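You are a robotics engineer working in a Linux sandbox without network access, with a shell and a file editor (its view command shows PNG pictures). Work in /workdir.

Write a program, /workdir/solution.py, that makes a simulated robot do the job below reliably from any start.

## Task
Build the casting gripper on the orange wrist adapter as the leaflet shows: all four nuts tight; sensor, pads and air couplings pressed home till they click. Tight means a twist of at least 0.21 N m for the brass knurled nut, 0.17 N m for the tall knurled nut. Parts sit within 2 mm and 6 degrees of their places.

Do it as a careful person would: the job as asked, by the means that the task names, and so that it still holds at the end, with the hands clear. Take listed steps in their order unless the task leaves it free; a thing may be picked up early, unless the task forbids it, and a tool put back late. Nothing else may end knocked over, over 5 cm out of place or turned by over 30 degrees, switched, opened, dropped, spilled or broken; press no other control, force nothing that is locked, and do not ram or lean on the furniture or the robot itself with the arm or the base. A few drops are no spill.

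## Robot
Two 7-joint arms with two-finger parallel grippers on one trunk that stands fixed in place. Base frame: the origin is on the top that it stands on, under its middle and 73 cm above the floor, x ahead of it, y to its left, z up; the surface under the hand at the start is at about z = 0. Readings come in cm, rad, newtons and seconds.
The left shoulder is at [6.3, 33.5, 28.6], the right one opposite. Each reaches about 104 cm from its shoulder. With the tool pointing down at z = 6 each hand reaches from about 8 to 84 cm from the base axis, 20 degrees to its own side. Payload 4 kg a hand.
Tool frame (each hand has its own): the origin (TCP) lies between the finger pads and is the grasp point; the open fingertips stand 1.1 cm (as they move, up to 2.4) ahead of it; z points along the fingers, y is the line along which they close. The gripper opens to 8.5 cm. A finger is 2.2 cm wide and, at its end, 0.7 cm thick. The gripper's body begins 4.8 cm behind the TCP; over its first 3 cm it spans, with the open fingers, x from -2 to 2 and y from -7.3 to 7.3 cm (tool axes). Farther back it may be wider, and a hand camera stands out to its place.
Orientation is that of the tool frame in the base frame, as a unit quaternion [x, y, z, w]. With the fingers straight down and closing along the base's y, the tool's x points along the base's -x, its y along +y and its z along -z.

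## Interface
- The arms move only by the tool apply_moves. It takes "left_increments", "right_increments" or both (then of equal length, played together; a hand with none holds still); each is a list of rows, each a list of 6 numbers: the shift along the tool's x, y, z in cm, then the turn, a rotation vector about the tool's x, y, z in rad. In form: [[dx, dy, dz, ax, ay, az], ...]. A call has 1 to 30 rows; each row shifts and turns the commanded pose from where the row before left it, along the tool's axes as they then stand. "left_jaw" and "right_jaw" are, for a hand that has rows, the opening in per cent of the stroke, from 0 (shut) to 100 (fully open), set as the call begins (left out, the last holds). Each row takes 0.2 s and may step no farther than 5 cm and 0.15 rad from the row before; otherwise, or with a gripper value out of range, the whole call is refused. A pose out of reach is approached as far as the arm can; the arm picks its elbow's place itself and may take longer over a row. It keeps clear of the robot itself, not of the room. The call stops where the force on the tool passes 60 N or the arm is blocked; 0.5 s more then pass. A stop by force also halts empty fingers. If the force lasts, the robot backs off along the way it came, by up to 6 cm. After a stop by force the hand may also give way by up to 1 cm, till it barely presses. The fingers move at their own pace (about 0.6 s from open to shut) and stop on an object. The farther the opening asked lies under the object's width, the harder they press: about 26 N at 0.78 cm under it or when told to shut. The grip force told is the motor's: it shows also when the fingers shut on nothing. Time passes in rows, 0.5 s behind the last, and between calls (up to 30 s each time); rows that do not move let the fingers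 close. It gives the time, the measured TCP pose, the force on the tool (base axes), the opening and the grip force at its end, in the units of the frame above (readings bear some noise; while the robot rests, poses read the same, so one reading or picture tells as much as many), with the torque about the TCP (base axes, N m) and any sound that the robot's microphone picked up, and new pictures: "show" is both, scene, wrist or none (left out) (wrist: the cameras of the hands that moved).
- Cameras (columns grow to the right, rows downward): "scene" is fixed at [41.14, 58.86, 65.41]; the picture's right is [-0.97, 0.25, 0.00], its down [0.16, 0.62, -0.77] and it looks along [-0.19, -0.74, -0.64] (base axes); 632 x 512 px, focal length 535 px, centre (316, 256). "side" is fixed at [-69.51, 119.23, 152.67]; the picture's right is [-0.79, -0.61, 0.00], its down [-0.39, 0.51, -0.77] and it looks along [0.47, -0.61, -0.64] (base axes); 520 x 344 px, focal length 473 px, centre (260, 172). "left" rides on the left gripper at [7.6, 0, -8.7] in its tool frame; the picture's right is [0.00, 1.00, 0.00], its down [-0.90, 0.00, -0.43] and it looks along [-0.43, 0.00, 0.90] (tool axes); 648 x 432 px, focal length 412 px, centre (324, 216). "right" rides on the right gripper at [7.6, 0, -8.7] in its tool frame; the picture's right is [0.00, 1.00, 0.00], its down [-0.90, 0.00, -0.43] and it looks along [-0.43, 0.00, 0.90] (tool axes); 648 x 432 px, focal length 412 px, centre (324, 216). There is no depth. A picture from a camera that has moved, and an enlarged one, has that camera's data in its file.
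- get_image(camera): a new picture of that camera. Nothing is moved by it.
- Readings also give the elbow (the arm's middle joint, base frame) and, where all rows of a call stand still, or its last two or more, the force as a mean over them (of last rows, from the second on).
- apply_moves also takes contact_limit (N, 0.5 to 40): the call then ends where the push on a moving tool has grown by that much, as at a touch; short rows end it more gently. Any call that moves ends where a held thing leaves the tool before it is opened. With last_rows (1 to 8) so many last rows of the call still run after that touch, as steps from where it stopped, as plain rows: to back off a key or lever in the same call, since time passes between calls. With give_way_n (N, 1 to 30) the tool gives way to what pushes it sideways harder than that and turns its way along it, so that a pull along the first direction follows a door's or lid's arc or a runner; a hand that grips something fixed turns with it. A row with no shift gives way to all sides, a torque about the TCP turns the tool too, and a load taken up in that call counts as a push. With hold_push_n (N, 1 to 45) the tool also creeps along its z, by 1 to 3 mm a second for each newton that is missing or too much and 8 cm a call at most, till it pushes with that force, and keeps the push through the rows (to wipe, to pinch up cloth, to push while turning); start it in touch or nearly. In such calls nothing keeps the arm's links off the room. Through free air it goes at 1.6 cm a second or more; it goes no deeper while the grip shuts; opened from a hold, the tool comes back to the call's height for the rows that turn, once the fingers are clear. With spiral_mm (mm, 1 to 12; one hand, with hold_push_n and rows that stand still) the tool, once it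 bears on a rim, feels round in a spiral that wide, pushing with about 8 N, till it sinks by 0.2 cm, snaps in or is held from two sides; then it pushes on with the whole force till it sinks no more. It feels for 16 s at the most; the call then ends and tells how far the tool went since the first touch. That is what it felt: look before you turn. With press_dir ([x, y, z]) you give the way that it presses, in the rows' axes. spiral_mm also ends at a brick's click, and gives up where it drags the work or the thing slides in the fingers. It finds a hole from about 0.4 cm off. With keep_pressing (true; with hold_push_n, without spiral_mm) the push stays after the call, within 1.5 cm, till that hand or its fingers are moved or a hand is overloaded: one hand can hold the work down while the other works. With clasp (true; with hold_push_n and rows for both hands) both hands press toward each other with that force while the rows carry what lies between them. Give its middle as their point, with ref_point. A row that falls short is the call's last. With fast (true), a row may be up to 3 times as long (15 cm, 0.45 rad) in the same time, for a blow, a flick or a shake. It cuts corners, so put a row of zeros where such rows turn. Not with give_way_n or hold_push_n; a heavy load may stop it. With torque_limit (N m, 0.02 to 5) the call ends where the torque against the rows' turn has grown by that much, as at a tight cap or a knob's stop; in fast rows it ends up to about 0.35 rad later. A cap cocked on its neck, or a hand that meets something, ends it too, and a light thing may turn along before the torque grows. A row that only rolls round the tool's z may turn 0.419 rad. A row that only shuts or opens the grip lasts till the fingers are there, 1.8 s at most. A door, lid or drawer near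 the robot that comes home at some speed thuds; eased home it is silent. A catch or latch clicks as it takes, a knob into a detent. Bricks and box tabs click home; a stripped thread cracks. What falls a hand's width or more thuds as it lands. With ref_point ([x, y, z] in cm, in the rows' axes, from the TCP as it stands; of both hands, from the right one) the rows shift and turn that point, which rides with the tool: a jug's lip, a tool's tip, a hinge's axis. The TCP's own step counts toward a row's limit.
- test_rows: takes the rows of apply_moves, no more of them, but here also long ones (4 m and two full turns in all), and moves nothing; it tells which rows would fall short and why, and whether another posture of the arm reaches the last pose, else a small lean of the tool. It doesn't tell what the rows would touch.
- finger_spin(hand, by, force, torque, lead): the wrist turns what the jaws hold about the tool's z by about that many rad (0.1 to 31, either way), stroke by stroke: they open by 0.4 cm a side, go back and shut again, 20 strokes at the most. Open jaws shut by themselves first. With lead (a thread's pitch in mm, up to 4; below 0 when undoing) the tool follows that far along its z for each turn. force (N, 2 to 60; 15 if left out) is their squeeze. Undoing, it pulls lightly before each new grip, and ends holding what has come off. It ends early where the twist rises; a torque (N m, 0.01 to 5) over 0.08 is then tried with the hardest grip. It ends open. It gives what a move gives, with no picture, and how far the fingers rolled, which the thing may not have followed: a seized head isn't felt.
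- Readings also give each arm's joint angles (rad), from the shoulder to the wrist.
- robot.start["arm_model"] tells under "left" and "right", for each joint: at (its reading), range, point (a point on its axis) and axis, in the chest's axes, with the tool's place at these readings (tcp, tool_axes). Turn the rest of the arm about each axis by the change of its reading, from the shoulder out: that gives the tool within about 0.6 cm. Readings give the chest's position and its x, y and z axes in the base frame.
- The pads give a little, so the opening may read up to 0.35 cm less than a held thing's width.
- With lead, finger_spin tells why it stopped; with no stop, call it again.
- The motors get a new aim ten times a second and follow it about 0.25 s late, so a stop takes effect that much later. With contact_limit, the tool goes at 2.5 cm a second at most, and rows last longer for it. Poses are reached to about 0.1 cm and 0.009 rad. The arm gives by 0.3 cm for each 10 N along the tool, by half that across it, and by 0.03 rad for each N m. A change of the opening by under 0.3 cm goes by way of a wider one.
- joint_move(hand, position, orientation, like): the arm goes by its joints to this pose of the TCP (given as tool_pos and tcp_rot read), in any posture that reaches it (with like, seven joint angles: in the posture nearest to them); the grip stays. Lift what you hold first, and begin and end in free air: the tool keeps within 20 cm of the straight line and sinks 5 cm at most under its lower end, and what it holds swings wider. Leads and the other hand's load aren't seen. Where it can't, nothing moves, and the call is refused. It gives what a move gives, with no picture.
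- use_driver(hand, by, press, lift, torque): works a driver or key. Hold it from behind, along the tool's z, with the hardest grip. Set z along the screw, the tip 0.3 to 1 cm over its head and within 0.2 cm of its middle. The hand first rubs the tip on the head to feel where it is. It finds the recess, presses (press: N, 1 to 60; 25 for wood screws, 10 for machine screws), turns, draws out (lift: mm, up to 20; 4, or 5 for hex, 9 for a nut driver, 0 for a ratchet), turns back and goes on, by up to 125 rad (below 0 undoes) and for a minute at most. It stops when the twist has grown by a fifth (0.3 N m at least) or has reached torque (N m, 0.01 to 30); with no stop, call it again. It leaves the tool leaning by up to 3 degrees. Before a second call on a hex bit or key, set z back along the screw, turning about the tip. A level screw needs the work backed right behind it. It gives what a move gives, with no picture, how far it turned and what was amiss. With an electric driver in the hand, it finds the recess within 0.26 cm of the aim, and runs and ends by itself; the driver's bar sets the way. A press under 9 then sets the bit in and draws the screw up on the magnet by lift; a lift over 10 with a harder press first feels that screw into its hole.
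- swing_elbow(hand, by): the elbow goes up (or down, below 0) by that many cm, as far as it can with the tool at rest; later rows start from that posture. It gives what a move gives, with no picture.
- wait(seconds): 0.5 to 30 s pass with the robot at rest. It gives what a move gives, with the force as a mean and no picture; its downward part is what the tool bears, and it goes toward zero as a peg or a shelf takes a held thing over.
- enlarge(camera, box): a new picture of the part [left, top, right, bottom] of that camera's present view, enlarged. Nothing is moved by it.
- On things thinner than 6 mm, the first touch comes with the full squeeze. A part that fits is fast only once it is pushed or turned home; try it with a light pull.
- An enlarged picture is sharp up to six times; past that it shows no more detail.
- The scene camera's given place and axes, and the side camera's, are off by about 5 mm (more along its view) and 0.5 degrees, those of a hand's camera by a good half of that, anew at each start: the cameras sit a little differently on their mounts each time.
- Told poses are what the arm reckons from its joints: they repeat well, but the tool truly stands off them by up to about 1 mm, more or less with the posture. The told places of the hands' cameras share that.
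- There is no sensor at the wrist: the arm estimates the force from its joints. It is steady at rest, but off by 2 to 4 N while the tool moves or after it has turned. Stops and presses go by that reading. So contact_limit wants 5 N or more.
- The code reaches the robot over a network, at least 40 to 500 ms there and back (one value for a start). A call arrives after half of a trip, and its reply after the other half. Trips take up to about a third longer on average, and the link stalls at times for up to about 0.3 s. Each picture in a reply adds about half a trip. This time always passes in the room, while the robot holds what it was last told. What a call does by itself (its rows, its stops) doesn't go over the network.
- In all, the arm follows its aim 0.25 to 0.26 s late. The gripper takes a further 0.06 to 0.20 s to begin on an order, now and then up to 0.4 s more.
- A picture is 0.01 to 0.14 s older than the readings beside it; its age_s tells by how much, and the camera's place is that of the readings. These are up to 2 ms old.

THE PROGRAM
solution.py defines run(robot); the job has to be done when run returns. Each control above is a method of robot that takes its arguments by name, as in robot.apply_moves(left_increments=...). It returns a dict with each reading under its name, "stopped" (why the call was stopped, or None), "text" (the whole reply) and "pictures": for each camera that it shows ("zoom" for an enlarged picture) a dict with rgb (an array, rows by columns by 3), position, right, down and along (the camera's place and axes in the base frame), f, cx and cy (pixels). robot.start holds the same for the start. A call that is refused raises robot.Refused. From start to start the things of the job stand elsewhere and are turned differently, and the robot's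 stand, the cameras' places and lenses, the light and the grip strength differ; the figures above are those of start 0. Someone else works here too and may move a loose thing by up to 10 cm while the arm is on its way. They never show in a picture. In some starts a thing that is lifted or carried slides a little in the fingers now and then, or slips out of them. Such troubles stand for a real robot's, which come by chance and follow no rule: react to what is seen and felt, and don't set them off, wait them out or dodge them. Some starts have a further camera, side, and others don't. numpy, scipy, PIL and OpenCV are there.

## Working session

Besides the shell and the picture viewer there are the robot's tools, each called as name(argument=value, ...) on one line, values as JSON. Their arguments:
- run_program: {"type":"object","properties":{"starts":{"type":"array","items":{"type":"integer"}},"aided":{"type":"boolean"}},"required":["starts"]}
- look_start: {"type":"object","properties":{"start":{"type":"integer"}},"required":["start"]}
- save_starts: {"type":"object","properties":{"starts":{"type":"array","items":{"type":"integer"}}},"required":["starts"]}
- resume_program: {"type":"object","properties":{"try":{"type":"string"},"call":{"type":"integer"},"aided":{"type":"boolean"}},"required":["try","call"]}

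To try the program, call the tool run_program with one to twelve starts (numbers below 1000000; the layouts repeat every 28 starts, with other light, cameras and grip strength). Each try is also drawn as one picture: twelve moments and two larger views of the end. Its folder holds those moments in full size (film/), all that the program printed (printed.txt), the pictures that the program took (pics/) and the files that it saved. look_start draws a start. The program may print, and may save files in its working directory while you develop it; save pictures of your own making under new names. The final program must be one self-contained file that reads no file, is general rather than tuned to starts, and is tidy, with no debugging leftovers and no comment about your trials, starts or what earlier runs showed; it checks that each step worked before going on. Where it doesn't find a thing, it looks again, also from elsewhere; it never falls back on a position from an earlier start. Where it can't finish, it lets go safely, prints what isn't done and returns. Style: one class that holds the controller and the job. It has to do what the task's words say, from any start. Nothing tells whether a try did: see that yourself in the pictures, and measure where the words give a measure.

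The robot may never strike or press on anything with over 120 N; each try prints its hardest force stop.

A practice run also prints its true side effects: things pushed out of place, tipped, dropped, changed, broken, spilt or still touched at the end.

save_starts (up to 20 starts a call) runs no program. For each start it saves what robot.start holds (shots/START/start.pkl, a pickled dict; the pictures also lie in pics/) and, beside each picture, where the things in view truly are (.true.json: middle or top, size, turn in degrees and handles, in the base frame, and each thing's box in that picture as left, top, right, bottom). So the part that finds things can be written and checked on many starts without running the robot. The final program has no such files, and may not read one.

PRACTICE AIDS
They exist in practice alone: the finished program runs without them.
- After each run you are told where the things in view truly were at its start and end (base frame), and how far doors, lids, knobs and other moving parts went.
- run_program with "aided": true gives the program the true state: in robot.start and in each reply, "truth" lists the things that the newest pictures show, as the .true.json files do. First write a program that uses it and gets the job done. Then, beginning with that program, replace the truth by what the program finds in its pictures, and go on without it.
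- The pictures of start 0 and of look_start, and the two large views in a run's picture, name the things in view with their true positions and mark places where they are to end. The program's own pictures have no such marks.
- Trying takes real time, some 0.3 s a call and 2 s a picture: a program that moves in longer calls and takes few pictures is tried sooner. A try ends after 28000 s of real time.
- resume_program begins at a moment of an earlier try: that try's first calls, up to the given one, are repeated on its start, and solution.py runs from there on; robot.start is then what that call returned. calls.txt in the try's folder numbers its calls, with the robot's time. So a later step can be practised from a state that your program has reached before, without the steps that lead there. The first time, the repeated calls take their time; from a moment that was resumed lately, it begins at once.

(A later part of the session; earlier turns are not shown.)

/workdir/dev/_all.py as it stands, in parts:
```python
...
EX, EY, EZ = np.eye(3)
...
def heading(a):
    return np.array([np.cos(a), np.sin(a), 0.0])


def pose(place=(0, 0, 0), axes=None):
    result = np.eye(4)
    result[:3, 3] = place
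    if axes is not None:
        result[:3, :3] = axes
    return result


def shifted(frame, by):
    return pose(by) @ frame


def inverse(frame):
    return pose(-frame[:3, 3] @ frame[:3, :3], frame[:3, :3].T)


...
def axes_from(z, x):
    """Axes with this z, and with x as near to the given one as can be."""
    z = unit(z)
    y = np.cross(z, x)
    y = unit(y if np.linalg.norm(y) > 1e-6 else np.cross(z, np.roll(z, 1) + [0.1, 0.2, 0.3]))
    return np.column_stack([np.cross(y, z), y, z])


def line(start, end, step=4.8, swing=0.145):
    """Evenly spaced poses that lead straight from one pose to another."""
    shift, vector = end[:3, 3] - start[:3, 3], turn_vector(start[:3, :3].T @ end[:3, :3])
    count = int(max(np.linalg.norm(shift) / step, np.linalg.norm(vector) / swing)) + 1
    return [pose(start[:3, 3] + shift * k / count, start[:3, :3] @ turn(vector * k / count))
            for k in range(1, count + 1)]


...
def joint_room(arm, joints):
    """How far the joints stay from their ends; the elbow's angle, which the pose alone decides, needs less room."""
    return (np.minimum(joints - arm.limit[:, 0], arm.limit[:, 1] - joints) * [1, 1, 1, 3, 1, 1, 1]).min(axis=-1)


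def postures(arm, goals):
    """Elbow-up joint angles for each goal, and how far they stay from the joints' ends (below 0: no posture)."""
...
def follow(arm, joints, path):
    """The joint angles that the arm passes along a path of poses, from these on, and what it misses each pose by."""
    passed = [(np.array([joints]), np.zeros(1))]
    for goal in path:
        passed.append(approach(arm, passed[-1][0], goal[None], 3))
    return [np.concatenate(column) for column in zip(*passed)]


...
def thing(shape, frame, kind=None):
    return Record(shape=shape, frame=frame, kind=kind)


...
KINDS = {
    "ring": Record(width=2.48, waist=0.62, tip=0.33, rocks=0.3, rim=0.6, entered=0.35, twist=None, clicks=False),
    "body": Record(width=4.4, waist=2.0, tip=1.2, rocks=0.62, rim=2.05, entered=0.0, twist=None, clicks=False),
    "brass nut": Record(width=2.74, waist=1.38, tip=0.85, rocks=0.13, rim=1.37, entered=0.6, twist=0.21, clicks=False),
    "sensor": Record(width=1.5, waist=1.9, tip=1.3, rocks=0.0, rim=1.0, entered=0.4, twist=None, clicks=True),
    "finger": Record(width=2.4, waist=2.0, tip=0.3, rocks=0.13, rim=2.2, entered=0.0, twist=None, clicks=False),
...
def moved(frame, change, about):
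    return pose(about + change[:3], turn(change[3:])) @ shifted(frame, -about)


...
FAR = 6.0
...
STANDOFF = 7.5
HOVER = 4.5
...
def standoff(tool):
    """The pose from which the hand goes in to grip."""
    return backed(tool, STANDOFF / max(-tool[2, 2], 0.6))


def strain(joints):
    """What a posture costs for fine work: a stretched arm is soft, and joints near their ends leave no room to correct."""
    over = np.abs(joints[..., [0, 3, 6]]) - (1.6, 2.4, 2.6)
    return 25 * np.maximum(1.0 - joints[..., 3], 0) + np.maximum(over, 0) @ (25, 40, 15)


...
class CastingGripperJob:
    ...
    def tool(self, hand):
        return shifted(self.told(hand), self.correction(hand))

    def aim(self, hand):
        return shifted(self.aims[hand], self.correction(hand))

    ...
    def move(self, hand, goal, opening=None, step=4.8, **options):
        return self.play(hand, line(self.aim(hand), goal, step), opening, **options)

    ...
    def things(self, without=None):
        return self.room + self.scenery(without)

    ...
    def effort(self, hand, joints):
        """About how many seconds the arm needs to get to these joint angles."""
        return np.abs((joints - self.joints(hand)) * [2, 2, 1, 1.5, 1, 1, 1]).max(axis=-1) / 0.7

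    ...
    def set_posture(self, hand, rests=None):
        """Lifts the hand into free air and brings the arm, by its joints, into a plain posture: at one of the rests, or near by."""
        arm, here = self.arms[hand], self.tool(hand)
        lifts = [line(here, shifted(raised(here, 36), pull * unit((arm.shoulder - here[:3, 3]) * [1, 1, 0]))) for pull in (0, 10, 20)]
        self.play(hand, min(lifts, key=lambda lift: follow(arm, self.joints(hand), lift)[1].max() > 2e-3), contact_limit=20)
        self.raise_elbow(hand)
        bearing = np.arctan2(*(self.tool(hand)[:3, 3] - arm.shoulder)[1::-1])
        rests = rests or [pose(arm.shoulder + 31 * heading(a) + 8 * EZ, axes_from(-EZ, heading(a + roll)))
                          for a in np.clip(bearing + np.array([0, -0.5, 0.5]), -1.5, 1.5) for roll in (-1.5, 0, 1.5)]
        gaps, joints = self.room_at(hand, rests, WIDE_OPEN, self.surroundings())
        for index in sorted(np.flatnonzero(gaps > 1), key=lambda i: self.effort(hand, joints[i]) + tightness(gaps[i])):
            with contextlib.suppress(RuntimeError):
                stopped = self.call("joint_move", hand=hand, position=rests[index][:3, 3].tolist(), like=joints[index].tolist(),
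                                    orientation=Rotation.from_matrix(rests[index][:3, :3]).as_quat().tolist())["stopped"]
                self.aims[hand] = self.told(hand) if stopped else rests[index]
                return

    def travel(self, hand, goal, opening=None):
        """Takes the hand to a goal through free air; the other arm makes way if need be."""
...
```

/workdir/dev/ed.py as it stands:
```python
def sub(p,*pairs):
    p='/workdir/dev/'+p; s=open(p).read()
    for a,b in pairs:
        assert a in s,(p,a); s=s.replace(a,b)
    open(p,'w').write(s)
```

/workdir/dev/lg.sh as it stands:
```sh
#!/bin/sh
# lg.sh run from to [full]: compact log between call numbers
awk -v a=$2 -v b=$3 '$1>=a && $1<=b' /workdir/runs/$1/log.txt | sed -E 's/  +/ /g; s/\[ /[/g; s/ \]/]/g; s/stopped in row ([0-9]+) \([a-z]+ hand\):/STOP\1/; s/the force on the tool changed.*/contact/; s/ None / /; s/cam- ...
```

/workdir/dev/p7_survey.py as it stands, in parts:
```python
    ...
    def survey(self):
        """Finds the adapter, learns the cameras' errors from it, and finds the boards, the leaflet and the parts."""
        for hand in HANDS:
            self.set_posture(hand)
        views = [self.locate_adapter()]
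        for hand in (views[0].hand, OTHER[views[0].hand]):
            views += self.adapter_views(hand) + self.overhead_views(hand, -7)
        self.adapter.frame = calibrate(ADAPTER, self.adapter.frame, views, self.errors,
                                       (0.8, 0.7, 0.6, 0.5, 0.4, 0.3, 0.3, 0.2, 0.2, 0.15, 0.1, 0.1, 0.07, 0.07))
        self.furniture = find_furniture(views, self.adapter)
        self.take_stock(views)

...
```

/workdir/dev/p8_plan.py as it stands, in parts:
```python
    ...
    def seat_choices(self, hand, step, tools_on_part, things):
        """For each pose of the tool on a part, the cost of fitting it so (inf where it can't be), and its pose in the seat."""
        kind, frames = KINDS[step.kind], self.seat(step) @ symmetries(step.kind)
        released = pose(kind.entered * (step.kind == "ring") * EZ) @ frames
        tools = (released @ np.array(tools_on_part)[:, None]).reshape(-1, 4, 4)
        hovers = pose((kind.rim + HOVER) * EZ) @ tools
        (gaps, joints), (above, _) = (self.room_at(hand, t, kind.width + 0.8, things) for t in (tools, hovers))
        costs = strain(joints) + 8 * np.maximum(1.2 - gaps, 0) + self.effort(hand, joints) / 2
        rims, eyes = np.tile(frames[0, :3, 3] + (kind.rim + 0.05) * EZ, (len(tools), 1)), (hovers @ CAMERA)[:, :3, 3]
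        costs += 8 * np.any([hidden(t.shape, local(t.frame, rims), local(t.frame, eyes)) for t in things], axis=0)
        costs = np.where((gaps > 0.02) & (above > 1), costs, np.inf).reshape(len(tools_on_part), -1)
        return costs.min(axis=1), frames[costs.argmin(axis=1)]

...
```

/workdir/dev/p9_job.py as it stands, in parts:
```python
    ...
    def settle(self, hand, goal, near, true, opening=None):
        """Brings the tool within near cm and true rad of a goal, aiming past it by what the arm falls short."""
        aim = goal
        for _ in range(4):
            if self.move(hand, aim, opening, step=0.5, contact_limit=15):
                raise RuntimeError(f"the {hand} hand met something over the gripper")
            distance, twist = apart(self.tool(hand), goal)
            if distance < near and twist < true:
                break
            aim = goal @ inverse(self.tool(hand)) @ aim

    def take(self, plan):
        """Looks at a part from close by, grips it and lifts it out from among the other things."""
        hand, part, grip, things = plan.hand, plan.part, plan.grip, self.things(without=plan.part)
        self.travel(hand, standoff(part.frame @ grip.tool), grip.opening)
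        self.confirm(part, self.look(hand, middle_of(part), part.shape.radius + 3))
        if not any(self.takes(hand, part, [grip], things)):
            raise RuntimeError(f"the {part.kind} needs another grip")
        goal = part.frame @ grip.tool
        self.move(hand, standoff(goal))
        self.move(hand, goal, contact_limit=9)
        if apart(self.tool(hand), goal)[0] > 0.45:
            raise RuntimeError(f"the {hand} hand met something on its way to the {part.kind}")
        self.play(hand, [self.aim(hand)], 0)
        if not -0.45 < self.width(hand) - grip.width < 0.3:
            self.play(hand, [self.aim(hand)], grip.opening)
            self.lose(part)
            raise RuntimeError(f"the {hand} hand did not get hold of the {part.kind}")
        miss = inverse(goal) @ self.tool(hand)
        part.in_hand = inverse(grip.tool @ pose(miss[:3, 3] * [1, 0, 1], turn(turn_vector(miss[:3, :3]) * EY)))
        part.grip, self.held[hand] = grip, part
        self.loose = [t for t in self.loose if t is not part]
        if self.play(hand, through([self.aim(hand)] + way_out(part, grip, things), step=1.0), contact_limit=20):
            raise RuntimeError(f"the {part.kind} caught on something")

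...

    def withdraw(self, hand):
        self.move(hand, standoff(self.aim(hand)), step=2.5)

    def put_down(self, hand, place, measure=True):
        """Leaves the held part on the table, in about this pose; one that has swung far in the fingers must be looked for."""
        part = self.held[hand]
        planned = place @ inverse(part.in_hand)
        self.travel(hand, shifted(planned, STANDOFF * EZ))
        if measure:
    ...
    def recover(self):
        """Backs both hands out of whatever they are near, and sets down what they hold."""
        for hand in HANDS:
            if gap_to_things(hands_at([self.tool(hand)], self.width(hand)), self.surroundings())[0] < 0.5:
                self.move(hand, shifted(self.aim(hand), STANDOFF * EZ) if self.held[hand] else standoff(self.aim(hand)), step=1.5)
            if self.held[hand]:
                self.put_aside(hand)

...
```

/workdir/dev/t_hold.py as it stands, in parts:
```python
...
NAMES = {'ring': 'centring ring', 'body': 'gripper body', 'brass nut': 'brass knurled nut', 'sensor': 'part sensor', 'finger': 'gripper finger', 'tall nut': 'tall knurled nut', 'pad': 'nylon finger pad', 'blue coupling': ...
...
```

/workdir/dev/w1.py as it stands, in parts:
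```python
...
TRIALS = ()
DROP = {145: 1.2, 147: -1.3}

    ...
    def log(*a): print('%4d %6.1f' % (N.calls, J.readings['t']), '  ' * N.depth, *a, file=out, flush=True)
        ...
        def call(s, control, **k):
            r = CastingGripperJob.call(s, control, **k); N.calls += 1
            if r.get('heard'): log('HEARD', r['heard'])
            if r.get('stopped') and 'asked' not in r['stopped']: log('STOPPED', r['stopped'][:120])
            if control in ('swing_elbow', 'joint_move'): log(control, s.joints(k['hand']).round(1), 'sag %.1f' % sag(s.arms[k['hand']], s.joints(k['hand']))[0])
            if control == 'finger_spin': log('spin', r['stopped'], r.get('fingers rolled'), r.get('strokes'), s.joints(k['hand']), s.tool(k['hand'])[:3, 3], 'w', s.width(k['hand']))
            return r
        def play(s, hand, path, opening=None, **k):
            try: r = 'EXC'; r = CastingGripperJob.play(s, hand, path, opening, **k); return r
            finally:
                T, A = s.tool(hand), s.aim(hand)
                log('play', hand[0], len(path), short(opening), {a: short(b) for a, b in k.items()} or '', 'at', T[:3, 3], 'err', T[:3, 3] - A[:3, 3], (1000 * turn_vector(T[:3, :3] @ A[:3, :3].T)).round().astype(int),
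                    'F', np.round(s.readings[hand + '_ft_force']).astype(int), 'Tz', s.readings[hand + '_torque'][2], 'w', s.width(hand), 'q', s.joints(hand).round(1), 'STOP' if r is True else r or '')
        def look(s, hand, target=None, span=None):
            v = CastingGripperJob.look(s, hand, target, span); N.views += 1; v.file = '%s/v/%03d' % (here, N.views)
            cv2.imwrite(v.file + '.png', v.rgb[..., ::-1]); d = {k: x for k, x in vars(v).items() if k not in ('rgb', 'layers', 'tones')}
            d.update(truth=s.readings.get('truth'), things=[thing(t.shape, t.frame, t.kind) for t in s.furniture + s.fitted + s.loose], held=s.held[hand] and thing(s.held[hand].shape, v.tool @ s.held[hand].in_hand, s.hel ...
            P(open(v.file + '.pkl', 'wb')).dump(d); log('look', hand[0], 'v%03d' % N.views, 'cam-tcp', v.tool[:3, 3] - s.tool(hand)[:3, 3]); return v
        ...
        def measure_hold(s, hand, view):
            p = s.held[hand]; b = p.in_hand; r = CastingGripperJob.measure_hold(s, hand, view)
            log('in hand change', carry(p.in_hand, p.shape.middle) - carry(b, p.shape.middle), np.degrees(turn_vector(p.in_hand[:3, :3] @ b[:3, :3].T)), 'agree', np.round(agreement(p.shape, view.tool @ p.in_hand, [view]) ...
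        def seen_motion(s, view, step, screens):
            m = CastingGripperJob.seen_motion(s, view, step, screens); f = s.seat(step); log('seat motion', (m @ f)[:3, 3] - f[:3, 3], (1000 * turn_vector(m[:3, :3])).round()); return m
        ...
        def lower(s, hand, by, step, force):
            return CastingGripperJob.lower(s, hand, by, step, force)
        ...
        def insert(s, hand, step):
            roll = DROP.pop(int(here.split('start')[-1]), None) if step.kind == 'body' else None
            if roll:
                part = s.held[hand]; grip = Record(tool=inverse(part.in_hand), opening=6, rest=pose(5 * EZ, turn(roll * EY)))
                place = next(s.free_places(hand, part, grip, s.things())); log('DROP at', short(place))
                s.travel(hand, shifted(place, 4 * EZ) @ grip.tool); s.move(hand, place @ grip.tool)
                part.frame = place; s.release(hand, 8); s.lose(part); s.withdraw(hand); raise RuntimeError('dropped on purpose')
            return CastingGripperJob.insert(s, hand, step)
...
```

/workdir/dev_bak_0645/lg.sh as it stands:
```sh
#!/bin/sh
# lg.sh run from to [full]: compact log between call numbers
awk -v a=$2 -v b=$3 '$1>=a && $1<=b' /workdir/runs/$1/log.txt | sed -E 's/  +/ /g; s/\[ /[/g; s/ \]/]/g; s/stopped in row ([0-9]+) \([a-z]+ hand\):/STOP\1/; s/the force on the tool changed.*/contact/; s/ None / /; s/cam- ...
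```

```bash
cd /workdir; dev/lg.sh 020_start147 140 900 | grep -v -E " look [lr] |nothing$" | cut -c1-200 | head -90; tail -15 runs/020_start147/printed.txt
```

```text
 142 310.4 > take_stock [7] 2 None
 146 320.5 examined [47.54 -10.69 1.3] ring@[47.03 -10.65 2.12] T0 s4.3 est-true [-0.27 0.55 1.52] tilt 0.0 true 0 yaw -0.0 true 125.0
 152 341.2 swing_elbow [0.8 0.7 -0.2 1.5 0.3 1.2 0.5] sag 0.3
 183 421.1 swing_elbow [-1.3 0.5 0.2 1.8 -0.4 1. -0.9] sag 0.2
 196 457.6 < plan_for plan(right ring@[47.03 -10.65 2.12] T0 s4.3 c17 g0.32 tool [47.03 -10.65 4.19]/[180. -75.] open 3.9 place None) 
 199 468.0 ! take the ring is no longer where it was
 199 468.0 ! advance the ring is no longer where it was
 199 468.0 > recover
 199 468.0 > advance step0:ring
 199 468.0 > search ring
 203 473.6 > take_stock [v093,v094]
 205 475.8 examined [47.8 -11.43 1.3] ring@[47.51 -11.4 0.63] T0 s17.9 est-true [0.21 -0.2 0.03] tilt 0.0 true 0 yaw 0.0 true 125.0
 212 496.8 examined [38.43 1.48 1.3] red coupling@[39.29 1.2 1.66] T0 s5.1 est-true [0.19 -0.3 -0.04] tilt 0.0 true 0 yaw 0.0 true 1.0
 225 546.1 examined [9.76 -8.02 1.3] sensor@[9.41 -8.08 1.4] T0 s4.1 est-true [-0.19 -0.38 0.] tilt 0.0 true 0 yaw 0.0 true -99.0
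 233 566.1 examined [14.02 -65.24 1.3] brass nut@[14.8 -64.13 1.] T0 s8.9 est-true [0.2 -0.23 -0.] tilt 0.0 true 0 yaw -0.0 true -83.0
 239 581.8 < plan_for plan(left ring@[47.51 -11.4 0.63] T0 s17.9 c21 g0.16 tool [48.08 -11.45 2.88]/[176.4 175.3] open 3.9 place [48.16 3.32 0.01]/[0. 64.7]) cpu 1
 241 590.4 ! take the ring is no longer where it was
 241 590.4 ! advance the ring is no longer where it was
 241 590.4 > recover
 241 590.4 > advance step0:ring
 241 590.4 > search ring
 246 602.1 > take_stock [v113,v114]
 248 604.3 examined [47.54 -11.19 1.3] ring@[47.49 -11.4 0.63] T0 s12.3 est-true [0.19 -0.2 0.03] tilt 0.0 true 0 yaw 0.0 true 125.0
 288 713.2 < plan_for plan(left ring@[47.49 -11.4 0.63] T0 s12.3 c17 g0.29 tool [47.92 -11.43 2.79]/[172.6 -4.7] open 3.9 place [48.16 3.32 0.]/[0. -55.3]) cpu 1
 290 717.4 ! take the ring is no longer where it was
 290 717.4 ! advance the ring is no longer where it was
 290 717.4 > recover
 290 717.4 > advance step0:ring
 290 717.4 > search ring
 294 724.9 > take_stock [v137,v138]
 296 727.0 examined [47.29 -11.19 1.3] ring@[47.05 -11.47 0.63] T0 s10.1 est-true [-0.25 -0.27 0.03] tilt 0.0 true 0 yaw 0.0 true 125.0
 327 794.5 < plan_for plan(left ring@[47.05 -11.47 0.63] T0 s10.1 c11 g0.20 tool [47.43 -11.46 3.93]/[170.4 -8.1] open 0.0 place [51.67 -9.56 0.01]/[0. 0.]) cpu 2
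 327 794.5 > drag plan(left ring@[47.05 -11.47 0.63] T0 s10.1 c11 g0.20 tool [47.43 -11.46 3.93]/[170.4 -8.1] open 0.0 place [51.67 -9.56 0.01]/[0. 0.])
 329 806.4 play l 2 {cl'9'} at [47.25 -11.3 5.01] F [-2 -2 2] w 0.0 
 330 811.6 play l 23 {cl'22'} at [52.1 -9.45 3.58] F [-1 1 1] w 0.0 
 331 813.1 > recover
 331 813.1 > advance step0:ring
 331 813.1 > search ring
 335 819.0 > take_stock [v154,v155]
 340 825.6 examined [50.78 -9.66 1.3] ring@[50.63 -9.81 0.63] T0 s19.3 est-true [-0.37 -0.21 0.03] tilt 0.0 true 0 yaw 0.0 true 125.0
 361 880.7 swing_elbow [-0.1 0.7 -0.2 1.6 0.6 1.2 0.6] sag 0.3
 378 918.5 < plan_for plan(right ring@[50.63 -9.81 0.63] T0 s19.3 c16 g0.33 tool [50.63 -9.81 2.7]/[180. 0.] open 3.9 place None) 
 380 925.2 ! take the ring is no longer where it was
 380 925.2 ! advance the ring is no longer where it was
 380 925.2 > recover
 380 925.2 > advance step0:ring
 380 925.2 > search ring
 384 932.6 > take_stock [v176,v177]
 386 934.6 examined [50.78 -9.66 1.3] ring@[50.62 -9.39 0.63] T0 s25.5 est-true [-0.38 0.21 0.03] tilt 0.0 true 0 yaw 0.0 true 125.0
 428 1046.9 examined [48.95 -56.42 1.3] finger@[51.3 -54.25 0.75] T73 s6.8 est-true [11.7 2.95 -2.35] tilt 73.0 true 19 yaw 86.8 true 63.0
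 436 1065.4 < plan_for plan(right ring@[50.62 -9.39 0.63] T0 s25.5 c17 g0.33 tool [50.62 -9.39 2.7]/[180. -90.] open 3.9 place None) 
 439 1077.7 swing_elbow [0.7 0.7 0.4 1.6 -0.3 0.9 -1.8] sag 0.7
 440 1077.7 moved [0.02,0.00] ring@[50.62 -9.4 0.63] T0 s12.4 est-true [-0.38 0.2 0.03] tilt 0.0 true 0 yaw 0.0 true 125.0
 442 1082.6 play r 2 {cl'9'} at [50.56 -9.48 2.38] F [0 2 0] w 3.92 
 444 1087.5 play r 9 {cl'20'} at [50.62 -9.48 9.96] F [0 0 0] w 2.49 
 446 1089.8 ! insert the ring does not sit in the fingers as it should
 446 1089.8 ! advance the ring does not sit in the fingers as it should
 446 1089.8 > recover
 446 1089.8 > put_aside right
 446 1089.8 > put_down right [48.16 3.32 0.]/[0. 30.]
 449 1098.1 play r 14 {cl'12'} at [48.14 3.21 3.33] F [2 1 -1] w 2.49 
 449 1098.1 off [-0.06 -0.05 0.84]
 450 1101.1 play r 10 {cl'5'} at [48.2 3.22 2.49] F [0 0 -1] w 2.49 STOP
 450 1101.1 off [0. -0.04 0.]
 452 1103.8 > advance step0:ring
 452 1103.8 < plan_for plan(right ring@[48.16 3.32 0.62] T0 s12.4 c16 g0.32 tool [48.16 3.32 2.69]/[180. -45.] open 3.9 place None) 
 454 1105.0 ! take the ring is no longer where it was
 454 1105.0 ! advance the ring is no longer where it was
 454 1105.0 > stand_clear
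 454 1105.0 > recover
 456 1111.9 < stand_clear True 
Setback: the pad is no longer where it was.
Setback: the pad needs another grip.
Setback: the ring is no longer where it was.
Setback: the ring is no longer where it was.
Setback: the ring is no longer where it was.
Setback: the ring is no longer where it was.
Setback: the ring does not sit in the fingers as it should.
Setback: the ring is no longer where it was.
Giving up: the setbacks do not end.
Not fitted: ring, body, brass nut, brass nut, sensor, finger, finger, tall nut, tall nut, pad, pad, blue coupling, red coupling.
t 1112 calls 456 cpu 349
```

```bash
cd /workdir; grep -n -E "> (enter|insert) right step1|> insert (left|right) step1|! advance|> advance step[12]:" runs/020_start146/log.txt | cut -c1-150 | head -30; dev/lg.sh 020_start146 420 432 full | cut -c1-220
```

```text
173: 110  232.2  > advance step1:body
184: 116  249.9    > insert right step1:body
241: 155  310.5  ! advance the body is not fast in its place
243: 155  310.5  > advance step1:body
276: 177  415.9  ! advance the body caught on something
288: 183  435.4  > advance step1:body
299: 189  447.1    > insert right step1:body
353: 226  506.6  ! advance the body is not fast in its place
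355: 226  506.6  > advance step1:body
367: 232  518.4  ! advance the body caught on something
378: 237  530.2  > advance step1:body
389: 243  541.9    > insert right step1:body
443: 280  598.4  ! advance the body is not fast in its place
445: 280  598.4  > advance step1:body
457: 286  610.3  ! advance the body caught on something
468: 291  623.6  > advance step1:body
479: 297  635.3    > insert right step1:body
532: 333  689.6  ! advance the body is not fast in its place
534: 333  689.6  > advance step1:body
546: 339  700.9  ! advance the body caught on something
557: 344  712.8  > advance step1:body
568: 350  724.5    > insert right step1:body
588: 359  742.9  > advance step2:brass nut
708: 429 1036.5  ! advance the left hand met something on its way to the sensor
1009: 595 1518.2    > insert right step10:pad
1048: 614 1557.6    > insert left step11:blue coupling
1076: 632 1592.3  ! advance the left arm was held up (it fell short)
 420 994.0 play r 1 3.44 at [35.83 -49.68 9.25] err [-0.01 0.05 0.02] [-6 -1 2] F [2 0 0] Tz -0.1 w 3.44 q [-0.1 0.5 0.6 2.2 -0.4 0.6 -0.3] 
 421 1022.0 spin the twist at the wrist rose to the torque asked for 4.049 4 [-0.13 0.46 0.52 2.17 -0.4 0.6 -0.32] [35.82 -49.67 9.25] w 4.24
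 421 1022.0 < tighten True 
 422 1023.5 play r 4 at [35.77 -49.76 16.79] err [-0.04 -0.1 0.04] [-1 -2 0] F [1 0 -1] Tz -0.37 w 4.24 q [-0. 0.3 0.6 2.1 -0.2 0.8 -0.5] 
 423 1023.5 look r v079 
 423 1023.5 seat motion [0.04 0.04 -0.02] [-0. 2. 1.]
 424 1026.1 play r 7 8.50 at [35.85 -56.45 16.32] err [0.01 -0.09 0.06] [2 -4 -2] F [2 1 -1] Tz 0.21 w 8.51 q [-0.7 0.8 0.5 1.5 -0.6 1.7 -0.2] 
 425 1026.1 look r v080 
 425 1026.1 seat motion [0.04 0.08 0.] [0. 3. 1.]
 425 1026.1 seen-seat True est-true [0.04 0.11 -0.03] tilt 0.0 true 0 yaw 150.0 true -47.0 [0. 0. 0.]
 425 1026.1 > advance step4:sensor
 425 1026.1 > plan_for step4:sensor
 425 1026.1 < plan_for plan(left sensor@[21.2 -23.27 1.4] T0 s12.1 c2 g0.69 tool [21.3 -23.22 3.33]/[171.2 25.3] open 2.9 place [15.82 -11.9 0.]/[0. -25.3]) cpu 2
 425 1026.1 > take plan(left sensor@[21.2 -23.27 1.4] T0 s12.1 c2 g0.69 tool [21.3 -23.22 3.33]/[171.2 25.3] open 2.9 place [15.82 -11.9 0.]/[0. -25.3])
 426 1031.3 play l 10 2.90 at [22.26 -22.87 11.11] err [-0.09 -0.14 0.28] [-6 1 4] F [0 5 4] Tz -0.04 w 2.93 q [1.3 0.8 0.3 1.3 -0.4 1.1 -1.4] 
 427 1031.3 look l v081 
 427 1031.3 moved [0.05,0.00] sensor@[21.19 -23.22 1.4] T0 s6.7 est-true [-0.01 0.18 0.] tilt 0.0 true 0 yaw -0.0 true 118.0
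 428 1032.8 play l 1 at [22.2 -22.89 11.18] err [-0.14 -0.22 0.35] [-7 1 -6] F [1 5 4] Tz 0.02 w 2.93 q [1.3 0.8 0.3 1.3 -0.4 1.1 -1.4] 
 429 1036.5 play l 2 {cl'9'} at [21.11 -23.42 3.66] err [-0.18 -0.25 0.33] [-7 1 -6] F [0 0 1] Tz 0.07 w 2.93 q [1.3 0.9 0.2 1.3 -0.4 0.9 -1.4] 
 429 1036.5 ! take the left hand met something on its way to the sensor
 429 1036.5 ! advance the left hand met something on its way to the sensor
 429 1036.5 > recover
 430 1039.2 play l 6 at [22.23 -22.8 11.05] err [-0.11 -0.13 0.22] [-7 1 -6] F [0 0 1] Tz -0.07 w 2.93 q [1.3 0.8 0.3 1.3 -0.4 1.1 -1.4] 
 430 1039.2 > advance step4:sensor
 430 1039.2 > plan_for step4:sensor
 430 1039.2 < plan_for plan(left sensor@[21.19 -23.22 1.4] T0 s6.7 c3 g0.59 tool [21.37 -23.28 3.36]/[177.2 -19.7] open 2.7 place [15.82 -11.9 0.]/[0. 79.7]) cpu 2
 430 1039.2 > take plan(left sensor@[21.19 -23.22 1.4] T0 s6.7 c3 g0.59 tool [21.37 -23.28 3.36]/[177.2 -19.7] open 2.7 place [15.82 -11.9 0.]/[0. 79.7])
 431 1044.0 play l 6 2.70 at [21.55 -23.59 11.26] err [-0.16 -0.18 0.39] [-9 -1 0] F [-1 1 -1] Tz 0.01 w 2.68 q [1.4 0.8 0.2 1.2 -0.2 1.1 -0.8] 
 432 1044.9 play l 1 2.70 at [21.73 -23.35 10.85] err [0.02 0.06 -0.02] [0 3 2] F [-2 2 0] Tz -0.08 w 2.68 q [1.3 0.9 0.1 1.2 -0.2 1.1 -0.8] 
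```

```bash
cd /workdir; dev/lg.sh 020_start146 104 158 full | sed -E 's/ q \[[^]]*\]//' | cut -c1-170; dev/lg.sh 020_start146 350 359 full | sed -E 's/ q \[[^]]*\]//' | cut -c1-170
```

```text
 104 224.3 play r 6 {cl'7'} at [35.84 -37.98 7.63] err [-0.02 0. 0.] [3 -2 0] F [1 2 2] Tz 0.02 w 2.49 STOP
 104 224.3 off [-0.02 0.01 0.4]
 104 224.3 < work_in True 
 104 224.3 < enter True 
 104 224.3 < insert [35.83 -37.92 4.58]/[0.1 30.1] 
 105 225.6 play r 1 3.28 at [35.84 -37.98 7.62] err [-0.02 0. -0.01] [1 -1 0] F [0 2 0] Tz 0.02 w 3.29 
 105 225.6 > press_home right step0:ring [35.81 -37.91 4.6]/[0. 30.]
 106 226.8 play r 2 at [35.88 -38.05 9.39] err [0.02 -0.07 0.03] [3 -2 0] F [0 -1 -1] Tz -0.05 w 3.29 
 107 228.2 play r 1 0 {cl'15'} at [35.85 -37.93 9.35] err [0.04 -0.02 -0.01] [2 -1 0] F [1 2 0] Tz -0.01 w 0.0 
 108 230.7 play r 16 {cl'12'} at [35.86 -37.94 8.26] err [0.05 -0.03 0.] [2 -1 0] F [1 0 2] Tz 0.17 w 0.0 STOP
 108 230.7 < press_home True 
 109 232.2 play r 4 at [35.85 -37.97 15.85] err [0.04 -0.06 0.09] [1 -3 0] F [0 -2 1] Tz -0.09 w 0.0 
 110 232.2 look r v037 
 110 232.2 seat motion [-0.01 -0.02 -0.01] [1. 1. 0.]
 110 232.2 seen-seat True est-true [0.03 0.11 0.02] tilt 0.0 true 0 yaw 30.0 true 154.0 [0. 0. 0.]
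 110 232.2 > advance step1:body
 110 232.2 > plan_for step1:body
 110 232.2 < plan_for plan(right body@[22.48 -48.6 3.2] T0 s118.9 c10 g0.67 tool [22.81 -48.67 3.33]/[165.7 -11.2] open 5.8 place None) 
 110 232.2 > take plan(right body@[22.48 -48.6 3.2] T0 s118.9 c10 g0.67 tool [22.81 -48.67 3.33]/[165.7 -11.2] open 5.8 place None)
 111 237.0 play r 17 5.80 at [24.75 -49.16 10.82] err [0.06 -0.12 -0.01] [2 2 1] F [0 -1 0] Tz -0.07 w 5.79 
 112 237.0 look r v038 
 112 237.0 moved [0.01,0.00] body@[22.48 -48.59 3.2] T0 s65.1 est-true [-0.02 0.11 0.] tilt 0.0 true 0 yaw -101.2 true -11.0
 113 238.8 play r 1 at [24.71 -49.05 10.83] err [0.02 -0.02 -0.] [2 1 4] F [1 -2 -1] Tz -0.07 w 5.79 
 114 242.6 play r 2 {cl'9'} at [22.87 -48.65 3.32] err [0.06 0. -0.01] [2 1 4] F [0 0 0] Tz -0.11 w 5.79 
 115 244.4 play r 1 0 at [22.85 -48.65 3.31] err [0.04 0. -0.02] [0 2 4] F [-1 2 2] Tz -0.06 w 4.41 
 116 249.9 play r 13 {cl'20'} at [18.47 -48.69 10.9] err [0.16 -0.04 0.07] [0 0 6] F [0 0 -7] Tz -0.09 w 4.41 
 116 249.9 > insert right step1:body
 117 253.3 play r 13 at [35.93 -37.48 15.12] err [0.1 0.03 0.06] [4 1 -5] F [-2 0 -5] Tz 0.07 w 4.41 
 118 253.3 look r v039 
 118 253.3 in hand change [0.01 -0. 0.] [0.41 -0.58 0.03] agree [37.3 59.5] est-true [0.01 0.03 0.06] tilt 0.6 true 0 yaw -0.2 true 90.0
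 118 253.3 seat motion [-0.01 -0.03 -0.01] [0. -0. 1.]
 118 253.3 > enter right . [35.82 -37.92 5.19]/[0. 0.1]
 119 256.6 play r 9 {cl'15'} at [35.9 -37.51 11.01] err [0.08 0.04 0.05] [-1 0 2] F [0 -1 -5] Tz 0.14 w 4.41 
 120 257.6 play r 1 {cl'15'} at [35.83 -37.59 10.96] err [0.09 0. 0.05] [-2 1 3] F [0 2 -6] Tz -0.11 w 4.41 
 120 257.6 off [0.01 -0.04 2.45]
 121 260.9 play r 15 {cl'6'} at [35.87 -37.6 9.19] err [0.13 -0.01 0.] [-2 4 1] F [1 -1 -6] Tz -0.02 w 4.41 STOP
 121 260.9 off [0.04 -0.05 0.68]
 122 262.4 play r 6 {cl'12'} at [35.87 -37.62 9.18] err [0.13 -0.03 0.] [-2 4 1] F [0 0 -7] Tz -0.13 w 4.41 STOP
 122 262.4 off [0.04 -0.07 0.67]
 122 262.4 > feel_for_seat right
 123 263.8 play r 3 at [35.9 -37.61 9.17] err [0.06 -0.02 0.29] [-4 8 -1] F [-3 -2 2] Tz -0.05 w 4.41 
 124 264.7 play r 1 at [35.9 -37.56 9.17] err [0.1 -0.07 0.29] [-8 6 0] F [-2 -4 2] Tz -0.09 w 4.41 
 125 265.6 play r 1 at [35.88 -37.54 9.18] err [0.22 -0.08 0.3] [-5 3 1] F [-1 -3 2] Tz -0.11 w 4.41 
 126 266.7 play r 2 at [35.85 -37.54 9.18] err [0.29 0.05 0.3] [-5 1 2] F [1 -3 2] Tz -0.18 w 4.41 
 127 267.8 play r 2 at [35.82 -37.58 9.18] err [0.18 0.19 0.3] [1 1 5] F [1 2 2] Tz -0.21 w 4.41 
 128 269.0 play r 2 at [35.9 -37.65 9.17] err [0.05 0.14 0.29] [1 6 1] F [-2 2 4] Tz -0.2 w 4.41 
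 129 270.1 play r 2 at [35.91 -37.66 9.17] err [-0.08 -0.07 0.29] [1 9 1] F [-3 -1 5] Tz -0.09 w 4.41 
 130 271.2 play r 2 at [35.9 -37.54 9.16] err [0.02 -0.18 0.28] [-6 8 -1] F [-1 -6 4] Tz -0.12 w 4.41 
 131 272.3 play r 2 at [35.84 -37.52 9.17] err [0.25 -0.19 0.29] [-8 1 2] F [2 -4 3] Tz -0.01 w 4.41 
 132 273.6 play r 3 at [35.74 -37.54 9.16] err [0.33 0.05 0.28] [-5 -5 1] F [4 -3 2] Tz -0.3 w 4.41 
 133 274.9 play r 3 at [35.76 -37.68 9.17] err [0.2 0.22 0.29] [4 1 2] F [2 2 3] Tz -0.16 w 4.41 
 134 276.2 play r 3 at [35.81 -37.68 9.15] err [-0.12 0.24 0.27] [4 9 4] F [-4 6 4] Tz -0.12 w 4.41 
 135 277.6 play r 3 at [35.91 -37.63 9.12] err [-0.23 -0.04 0.24] [-6 13 2] F [-6 -2 5] Tz -0.1 w 4.41 
 136 278.9 play r 3 at [35.9 -37.52 9.13] err [-0.05 -0.29 0.25] [-9 8 1] F [-2 -8 5] Tz -0.16 w 4.41 
 137 280.2 play r 3 at [35.81 -37.53 9.17] err [0.3 -0.33 0.29] [-9 -4 1] F [3 -9 3] Tz -0.05 w 4.41 
 138 281.7 play r 4 at [35.73 -37.53 9.14] err [0.47 0.06 0.26] [-8 -8 0] F [7 -1 2] Tz -0.25 w 4.41 
 139 283.2 play r 4 at [35.74 -37.68 9.14] err [0.25 0.35 0.26] [2 -1 -1] F [2 6 2] Tz -0.25 w 4.41 
 140 284.8 play r 4 at [35.85 -37.69 9.15] err [-0.15 0.36 0.27] [5 11 6] F [-6 8 3] Tz -0.05 w 4.41 
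 141 286.3 play r 4 at [35.9 -37.65 9.14] err [-0.39 -0.06 0.26] [-6 19 2] F [-6 -2 5] Tz -0.01 w 4.41 
 142 287.8 play r 4 at [35.89 -37.52 9.14] err [-0.14 -0.42 0.26] [-9 13 0] F [-4 -9 5] Tz 0.08 w 4.41 
 143 289.4 play r 4 at [35.77 -37.51 9.16] err [0.33 -0.44 0.28] [-12 -7 1] F [5 -14 2] Tz -0.12 w 4.41 
 144 291.1 play r 5 at [35.74 -37.52 9.16] err [0.63 0.07 0.28] [-8 -11 -1] F [7 -3 -1] Tz -0.33 w 4.41 
 145 292.0 play r 1 at [35.78 -37.53 9.17] err [0.04 0.06 -0.01] [-1 2 2] F [-2 -2 -6] Tz -0.31 w 4.41 
 145 292.0 < feel_for_seat caught 
 145 292.0 off [-0.05 0.02 0.66]
 146 294.1 play r 6 {cl'22'} at [35.86 -37.56 9.18] err [0.12 0.03 0.] [1 4 4] F [2 -1 -4] Tz 0.22 w 4.41 STOP
 146 294.1 off [0.03 -0. 0.67]
 146 294.1 < enter True 
 146 294.1 < insert [35.82 -37.92 5.19]/[0. 0.1] cpu 1
 147 295.3 play r 1 5.20 at [35.87 -37.55 9.05] err [0.13 0.04 -0.13] [1 4 1] F [2 -1 0] Tz 0.23 w 5.21 
 148 296.9 play r 4 at [35.74 -35.69 16.6] err [0.06 0.06 -0.08] [1 -2 5] F [2 -1 2] Tz 0.09 w 5.17 
 149 296.9 look r v040 
 149 296.9 seat motion [-0.02 -0.03 -0.05] [0. 1. 1.]
 150 302.0 play r 19 8.50 at [40.57 -46.02 34.65] err [0.1 -0.09 -0.07] [0 -2 2] F [2 0 0] Tz 0.17 w 8.51 
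 151 302.0 look r v041 
 151 302.0 seat motion [-0.02 0.01 -0.01] [-0. -1. 1.]
 151 302.0 > set_posture right
 152 304.3 play r 1 {cl'20'} at [40.67 -46.1 35.86] err [0.1 -0.08 -0.14] [3 1 2] F [1 0 1] Tz -0.05 w 8.51 
 153 306.9 joint_move [0.2 -0. 0.1 1.7 0. 1.5 0.] sag 0.0
 154 310.5 play r 14 8.50 at [35.78 -59.59 25.96] err [-0.05 -0.03 -0.03] [2 4 -5] F [0 2 1] Tz 0.26 w 8.51 
 155 310.5 look r v042 
 155 310.5 seat motion [0.04 0.03 -0.01] [-0. 1. -0.]
 155 310.5 seen-seat False
 155 310.5 ! advance the body is not fast in its place
 155 310.5 > recover
 155 310.5 > advance step1:body
 155 310.5 > search body
 156 313.8 play r 9 8.50 at [44.84 -43.01 28.23] err [0.02 0.09 0.05] [-2 3 0] F [0 0 1] Tz 0.02 w 8.51 
 157 313.8 look r v043 
 158 317.9 play r 15 8.50 at [35.84 -27.5 28.19] err [-0.01 0.07 0.01] [-2 -6 5] F [-1 -1 2] Tz 0.02 w 8.51 
 350 724.5 play r 9 {cl'20'} at [9.97 -65.75 10.9] err [-0. -0.03 0.03] [4 0 0] F [1 -2 -4] Tz -0.06 w 4.41 
 350 724.5 > insert right step1:body
 351 730.6 play r 27 at [35.82 -37.91 15.25] err [-0.01 -0.02 0.11] [2 1 -3] F [1 0 -6] Tz -0.01 w 4.41 
 352 730.6 look r v071 
 352 730.6 in hand change [-0.02 0. 0.] [0.44 -0.73 0.07] agree [38.5 55.5] est-true [0.01 0.08 -0.05] tilt 0.8 true 0 yaw 179.6 true -90.0
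 352 730.6 seat motion [-0.02 -0.04 -0.04] [0. 1. 0.]
 352 730.6 > enter right . [35.81 -37.93 5.16]/[0. -179.9]
 353 733.8 play r 9 {cl'15'} at [35.82 -37.88 11.1] err [0.01 0.04 0.1] [1 -3 1] F [-1 -2 -8] Tz 0.25 w 4.41 
 354 734.7 play r 1 {cl'15'} at [35.77 -37.96 11.01] err [-0.02 -0.01 0.1] [2 -6 1] F [1 1 -4] Tz -0.19 w 4.41 
 354 734.7 off [-0.03 -0.04 2.46]
 355 737.7 play r 15 {cl'6'} at [35.78 -37.98 9.41] err [-0.01 -0.03 -0.] [0 -1 1] F [-2 0 -5] Tz -0.07 w 4.41 STOP
 355 737.7 off [-0.03 -0.07 0.86]
 356 740.1 play r 7 {cl'12'} at [35.84 -37.94 8.63] err [0.05 0.01 0.] [-1 -3 1] F [1 0 -6] Tz 0.08 w 4.41 STOP
 356 740.1 off [0.03 -0.03 0.08]
 356 740.1 < enter True 
 356 740.1 < insert [35.81 -37.93 5.16]/[0. -179.9] 
 357 741.2 play r 1 5.20 at [35.85 -37.95 8.64] err [0.06 0. 0.01] [-1 -3 1] F [0 0 0] Tz 0.02 w 5.28 
 358 742.9 play r 4 at [35.79 -37.95 16.19] err [0.03 0.06 0.06] [-2 -4 1] F [1 1 0] Tz 0.07 w 5.28 
 359 742.9 look r v072 
 359 742.9 seat motion [-0.01 -0.01 -0.03] [1. 2. 1.]
 359 742.9 seen-seat True est-true [-0.07 0.11 0.] tilt 0.0 true 0 yaw -180.0 true -90.0 [0. 0. 0.]
 359 742.9 > advance step2:brass nut
 359 742.9 > plan_for step2:brass nut
 359 742.9 < plan_for plan(right brass nut@[19.13 -72.81 1.] T0 s14.4 c5 g0.68 tool [19.13 -72.81 3.2]/[180. 45.] open 4.1 place None) 
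 359 742.9 > take plan(right brass nut@[19.13 -72.81 1.] T0 s14.4 c5 g0.68 tool [19.13 -72.81 3.2]/[180. 45.] open 4.1 place None)
```

```bash
cd /workdir; cat dev/x_ring.py; cat dev/ed.py dev/build.sh; dev/lg.sh 020_start145 0 999 | grep -n -A28 "DROP" | cut -c1-200 | head -60
```

```text
TRIALS = ('ring',)
def trials(s, hand, step, log, versus, NAMES):
    import random, os
    random.seed(os.getcwd()); part, kind = s.held[hand], KINDS[step.kind]; first = part.in_hand
    def truth():
        s.call('get_image', camera=hand); t = [t for t in s.readings['truth'] if t['name'] == NAMES[step.kind]]
        return (t[0]['tilt'], np.array(t[0]['centre'])) if t else (-1, np.zeros(3))
    cases = [(m, d, r) for m in (0, 0.1, 0.2, 0.3) for d, r in ((0.2, 0.3), (0.3, 0.3), (0.3, 0.45), (0.2, 0))] * 2; random.shuffle(cases)
    for mag, depth, radius in cases:
        (cost,), (seat,) = s.seat_choices(hand, step, [shifted(inverse(part.in_hand), 0.3 * EZ)], s.things())
        s.move(hand, shifted(seat, (kind.rim + HOVER) * EZ) @ inverse(part.in_hand))
        view = s.look(hand); s.measure_hold(hand, view)
        seat = s.seen_motion(view, step, [thing(part.shape, view.tool @ part.in_hand)]) @ seat
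        a = random.uniform(0, 6.28); off = mag * heading(a)
        s.settle(hand, shifted(seat, off + (kind.rim + 0.4) * EZ) @ inverse(part.in_hand), 0.07, 0.012)
        at = (s.tool(hand) @ part.in_hand)[:3, 3] - seat[:3, 3]; F0 = s.readings[hand + '_ft_force'][2]
        middle = shifted(s.aim(hand), (kind.rim - depth - s.height(hand, seat)) * EZ)
        s.move(hand, middle, step=0.15); h1, F1 = s.height(hand, seat), s.readings[hand + '_ft_force'][2] - F0; t1, c1 = truth()
        if radius:
            s.play(hand, [shifted(middle, min(0.08 + radius * k / 18, radius) * heading(k * np.pi / 3)) for k in range(24)] + [middle])
        h2, F2 = s.height(hand, seat), s.readings[hand + '_ft_force'][2] - F0; t2, c2 = truth()
        s.lower(hand, h2 + 0.2, 0.1, 7); h3, F3 = s.height(hand, seat), s.readings[hand + '_ft_force'][2] - F0; t3, c3 = truth()
        log('TRIAL mag %.1f depth %.1f rad %.2f' % (mag, depth, radius), 'at(tool)', at @ s.tool(hand)[:3, :3] * [1, 1, 0], '| h %.2f F %.0f T%d z%.2f | h %.2f F %.0f T%d z%.2f | h %.2f F %.0f T%d z%.2f' % (h1, F1, t1, c1[2], h2, F2, t2, c2[2], h3, F3, t3, c3[2]), 'end', ((s.tool(hand) @ part.in_hand)[:3, 3] - seat[:3, 3])[:2], 'true', (c3 - seat[:3, 3])[:2])
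        s.move(hand, shifted(s.aim(hand), 1.5 * EZ), step=0.4)
        if t3 > 2:
            s.move(hand, shifted(seat, s.adapter.frame[:3, 1] * 5 + (kind.rim + 0.7) * EZ) @ inverse(first), step=1.0)
            s.lower(hand, 1.3, 0.15, 15); t4, c4 = truth(); log('LEVELLED T%d' % t4); part.in_hand = first
            s.move(hand, shifted(s.aim(hand), 1.5 * EZ), step=0.4)
    raise KeyboardInterrupt
def sub(p,*pairs):
    p='/workdir/dev/'+p; s=open(p).read()
    for a,b in pairs:
        assert a in s,(p,a); s=s.replace(a,b)
    open(p,'w').write(s)
#!/bin/sh
# usage: build.sh part...   (concatenates dev parts into solution.py)
cd /workdir/dev; for p in "$@"; do cat $p.py; done > ../solution.py; python3 -m py_compile ../solution.py
122: 125 294.7 DROP at [9.89 -62. 5.]/[68.8 0.]
123- 129 302.9 ! insert dropped on purpose
124- 129 302.9 ! advance dropped on purpose
125- 129 302.9 > recover
126- 131 306.7 play r 9 at [24.2 -65.47 10.66] F [2 -2 0] w 8.08 EXC
127- 131 306.7 ! recover the right arm was held up (it fell short)
128- 131 306.7 > recover
129- 133 310.6 play r 9 at [24.23 -65.5 10.55] F [1 0 -1] w 8.08 EXC
130- 133 310.6 ! recover the right arm was held up (it fell short)
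131- 133 310.6 > recover
132- 135 314.4 play r 9 at [24.27 -65.56 10.54] F [0 0 0] w 8.08 EXC
133- 135 314.4 ! recover the right arm was held up (it fell short)
134- 135 314.4 > recover
135- 137 318.3 play r 9 at [24.26 -65.53 10.61] F [1 -1 -2] w 8.08 EXC
136- 137 318.3 ! recover the right arm was held up (it fell short)
137- 137 318.3 > recover
138- 139 322.0 play r 9 at [24.15 -65.57 10.64] F [1 -1 0] w 8.08 EXC
139- 139 322.0 ! recover the right arm was held up (it fell short)
140- 139 322.0 > stand_clear
141- 139 322.0 > recover
142- 141 325.8 play r 9 at [24.15 -65.56 10.62] F [0 0 -1] w 8.08 EXC
143- 141 325.8 ! recover the right arm was held up (it fell short)
144- 141 325.8 ! stand_clear the right arm was held up (it fell short)
145- 141 325.8 > recover
146- 143 329.7 play r 9 at [24.27 -65.51 10.61] F [1 -1 0] w 8.08 EXC
147- 143 329.7 ! recover the right arm was held up (it fell short)
148- 143 329.7 > recover
149- 145 333.4 play r 9 at [24.28 -65.54 10.61] F [1 -1 -1] w 8.08 EXC
150- 145 333.4 ! recover the right arm was held up (it fell short)
```

```bash
cd /workdir/dev; cat > /tmp/e.py <<'EOF'
import sys; sys.path.insert(0,'/workdir/dev')
from ed import sub
sub('p7_survey.py',('''views, self.errors,
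                                       (0.8, 0.7, 0.6, 0.5, 0.4, 0.3, 0.3, 0.2, 0.2, 0.15, 0.1, 0.1, 0.07, 0.07))''','''views, self.errors, np.geomspace(2.4, 0.06, 28))'''))
sub('p9_job.py',
('''raise RuntimeError(f"the {hand} hand met something over the gripper")''','''raise RuntimeError(f"the {hand} hand met something as it took aim")'''),
('''        self.move(hand, standoff(goal))
        self.move(hand, goal, contact_limit=9)
''','''        self.settle(hand, standoff(goal), 0.2, 0.02)
        self.move(hand, goal @ inverse(standoff(goal)) @ self.aim(hand), contact_limit=9)
'''),
('''    def withdraw(self, hand):
        self.move(hand, standoff(self.aim(hand)), step=2.5)
''','''    def withdraw(self, hand):
        """Backs the hand out, along its fingers or with a load upward, as far as the arm's joints allow."""
        arm, here = self.arms[hand], self.aim(hand)
        path = line(here, shifted(here, STANDOFF * EZ) if self.held[hand] else standoff(here), step=2)
        joints, misses = follow(arm, self.joints(hand), path)
        able = (misses < 2e-3) & (joint_room(arm, joints) > 0.02) & (joints[:, 3] > 0.2)
        self.play(hand, path[:np.argmin(np.append(able[1:], False))])
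'''),
('''                self.move(hand, shifted(self.aim(hand), STANDOFF * EZ) if self.held[hand] else standoff(self.aim(hand)), step=1.5)
''','''                with contextlib.suppress(RuntimeError):
                    self.withdraw(hand)
'''))
sub('p8_plan.py',
('''        costs = strain(joints) + 8 * np.maximum(1.2 - gaps, 0) + self.effort(hand, joints) / 2
''','''        if step.kind != "body":
            uprights = [pose(hover[:3, 3] + 3 * EZ, axes_from(-EZ, hover[:3, 0])) for hover in hovers]
            above[postures(self.arms[hand], uprights)[1] < 0.08] = -FAR
        costs = strain(joints) + 8 * np.maximum(1.2 - gaps, 0) + self.effort(hand, joints) / 2
'''))
sub('w1.py',('DROP = {145: 1.2, 147: -1.3}','DROP = {}'))
EOF
python3 /tmp/e.py
cat > x_body.py <<'EOF'


TRIALS = ('body',)
def trials(s, hand, step, log, versus, NAMES):
    import random, os
    random.seed(os.getcwd()); part, kind = s.held[hand], KINDS[step.kind]
    def truth():
        s.call('get_image', camera=hand); t = [t for t in s.readings['truth'] if t['name'] in (NAMES['body'], NAMES['ring'])]
        return ' '.join('%s T%d %s' % (x['name'][:1], x['tilt'], x['centre']) for x in t)
    def at(): return (s.tool(hand) @ part.in_hand)[:3, 3] - seat[:3, 3]
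    n = 0
    for big in range(4):
        (cost,), (seat,) = s.seat_choices(hand, step, [shifted(inverse(part.in_hand), 0.3 * EZ)], s.things())
        s.travel(hand, shifted(seat, (kind.rim + HOVER) * EZ) @ inverse(part.in_hand))
        view = s.look(hand); s.measure_hold(hand, view)
        seat = s.seen_motion(view, step, [thing(part.shape, view.tool @ part.in_hand)]) @ seat
        s.settle(hand, shifted(seat, (kind.rim + 0.4) * EZ) @ inverse(part.in_hand), 0.07, 0.004)
        centre = s.aim(hand); h0 = at()[2]
        s.lower(hand, h0 - 1.0, 0.2, 14)
        if at()[2] > 1.3:
            log('TRIAL studs missed', at()); s.move(hand, shifted(centre, 3 * EZ), step=0.5); continue
        for k in range(10):
            off = (0, 0.1, 0.2)[k % 3] * heading(random.uniform(0, 6.28))
            top = shifted(centre, off + (1.0 - h0) * EZ); s.move(hand, top, step=0.3); a0 = at(); F0 = np.array(s.readings[hand + '_ft_force'])
            s.move(hand, shifted(top, -0.65 * EZ), step=0.15); a1 = at(); F1 = np.array(s.readings[hand + '_ft_force'])
            how = '-'
            if a1[2] > 0.52:
                how = ('light', 'rock', 'ramp', 'push')[n % 4]; n += 1; low = s.aim(hand)
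                if how == 'light':
                    mid = shifted(low, 0.2 * EZ)
                    s.play(hand, [shifted(mid, (0.1 + 0.01 * j) * heading(j * 2.4) - 0.008 * j * EZ) for j in range(28)] + [low])
                elif how == 'ramp':
                    s.play(hand, [shifted(low, 0.3 * heading(j * np.pi / 3) * (1 - j / 30) + (0.35 - 0.012 * j) * EZ) for j in range(28)] + [low])
                elif how == 'rock':
                    pivot = seat[:3, 3] + 0.64 * EZ
                    s.play(hand, [moved(shifted(low, 0.1 * EZ), np.r_[0, 0, 0, 0.035 * np.sin(j * np.pi / 4) * seat[:3, 1] + 0.01 * np.cos(j * np.pi / 4) * seat[:3, 0]], pivot) for j in range(24)] + [low])
                else:
                    s.move(hand, shifted(low, -0.6 * EZ), step=0.15, contact_limit=30)
            log('TRIAL', 'off', off[:2], 'top', a0, F0.round(), 'low', a1, F1.round(), how, at(), truth() if how != '-' or k == 0 else '')
        s.move(hand, shifted(centre, 3 * EZ), step=0.5)
    raise KeyboardInterrupt
EOF
./build.sh p0_head p1_shapes p2_parts p3_vision p4_space p5_find p5b_identify p5c_grasp p6_motion p7_survey p8_plan p9_job w1 x_body; python3 t_dry.py 6 5 2>&1 | tail -8
```

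```text
(6, 754, 297, 13, 'The gripper is built.\n', 'J', 2, 'S', 2, 'minq6 0.27')
(5, 733, 283, 13, 'The gripper is built.\n', 'J', 2, 'S', 4, 'minq6 0.28')
```

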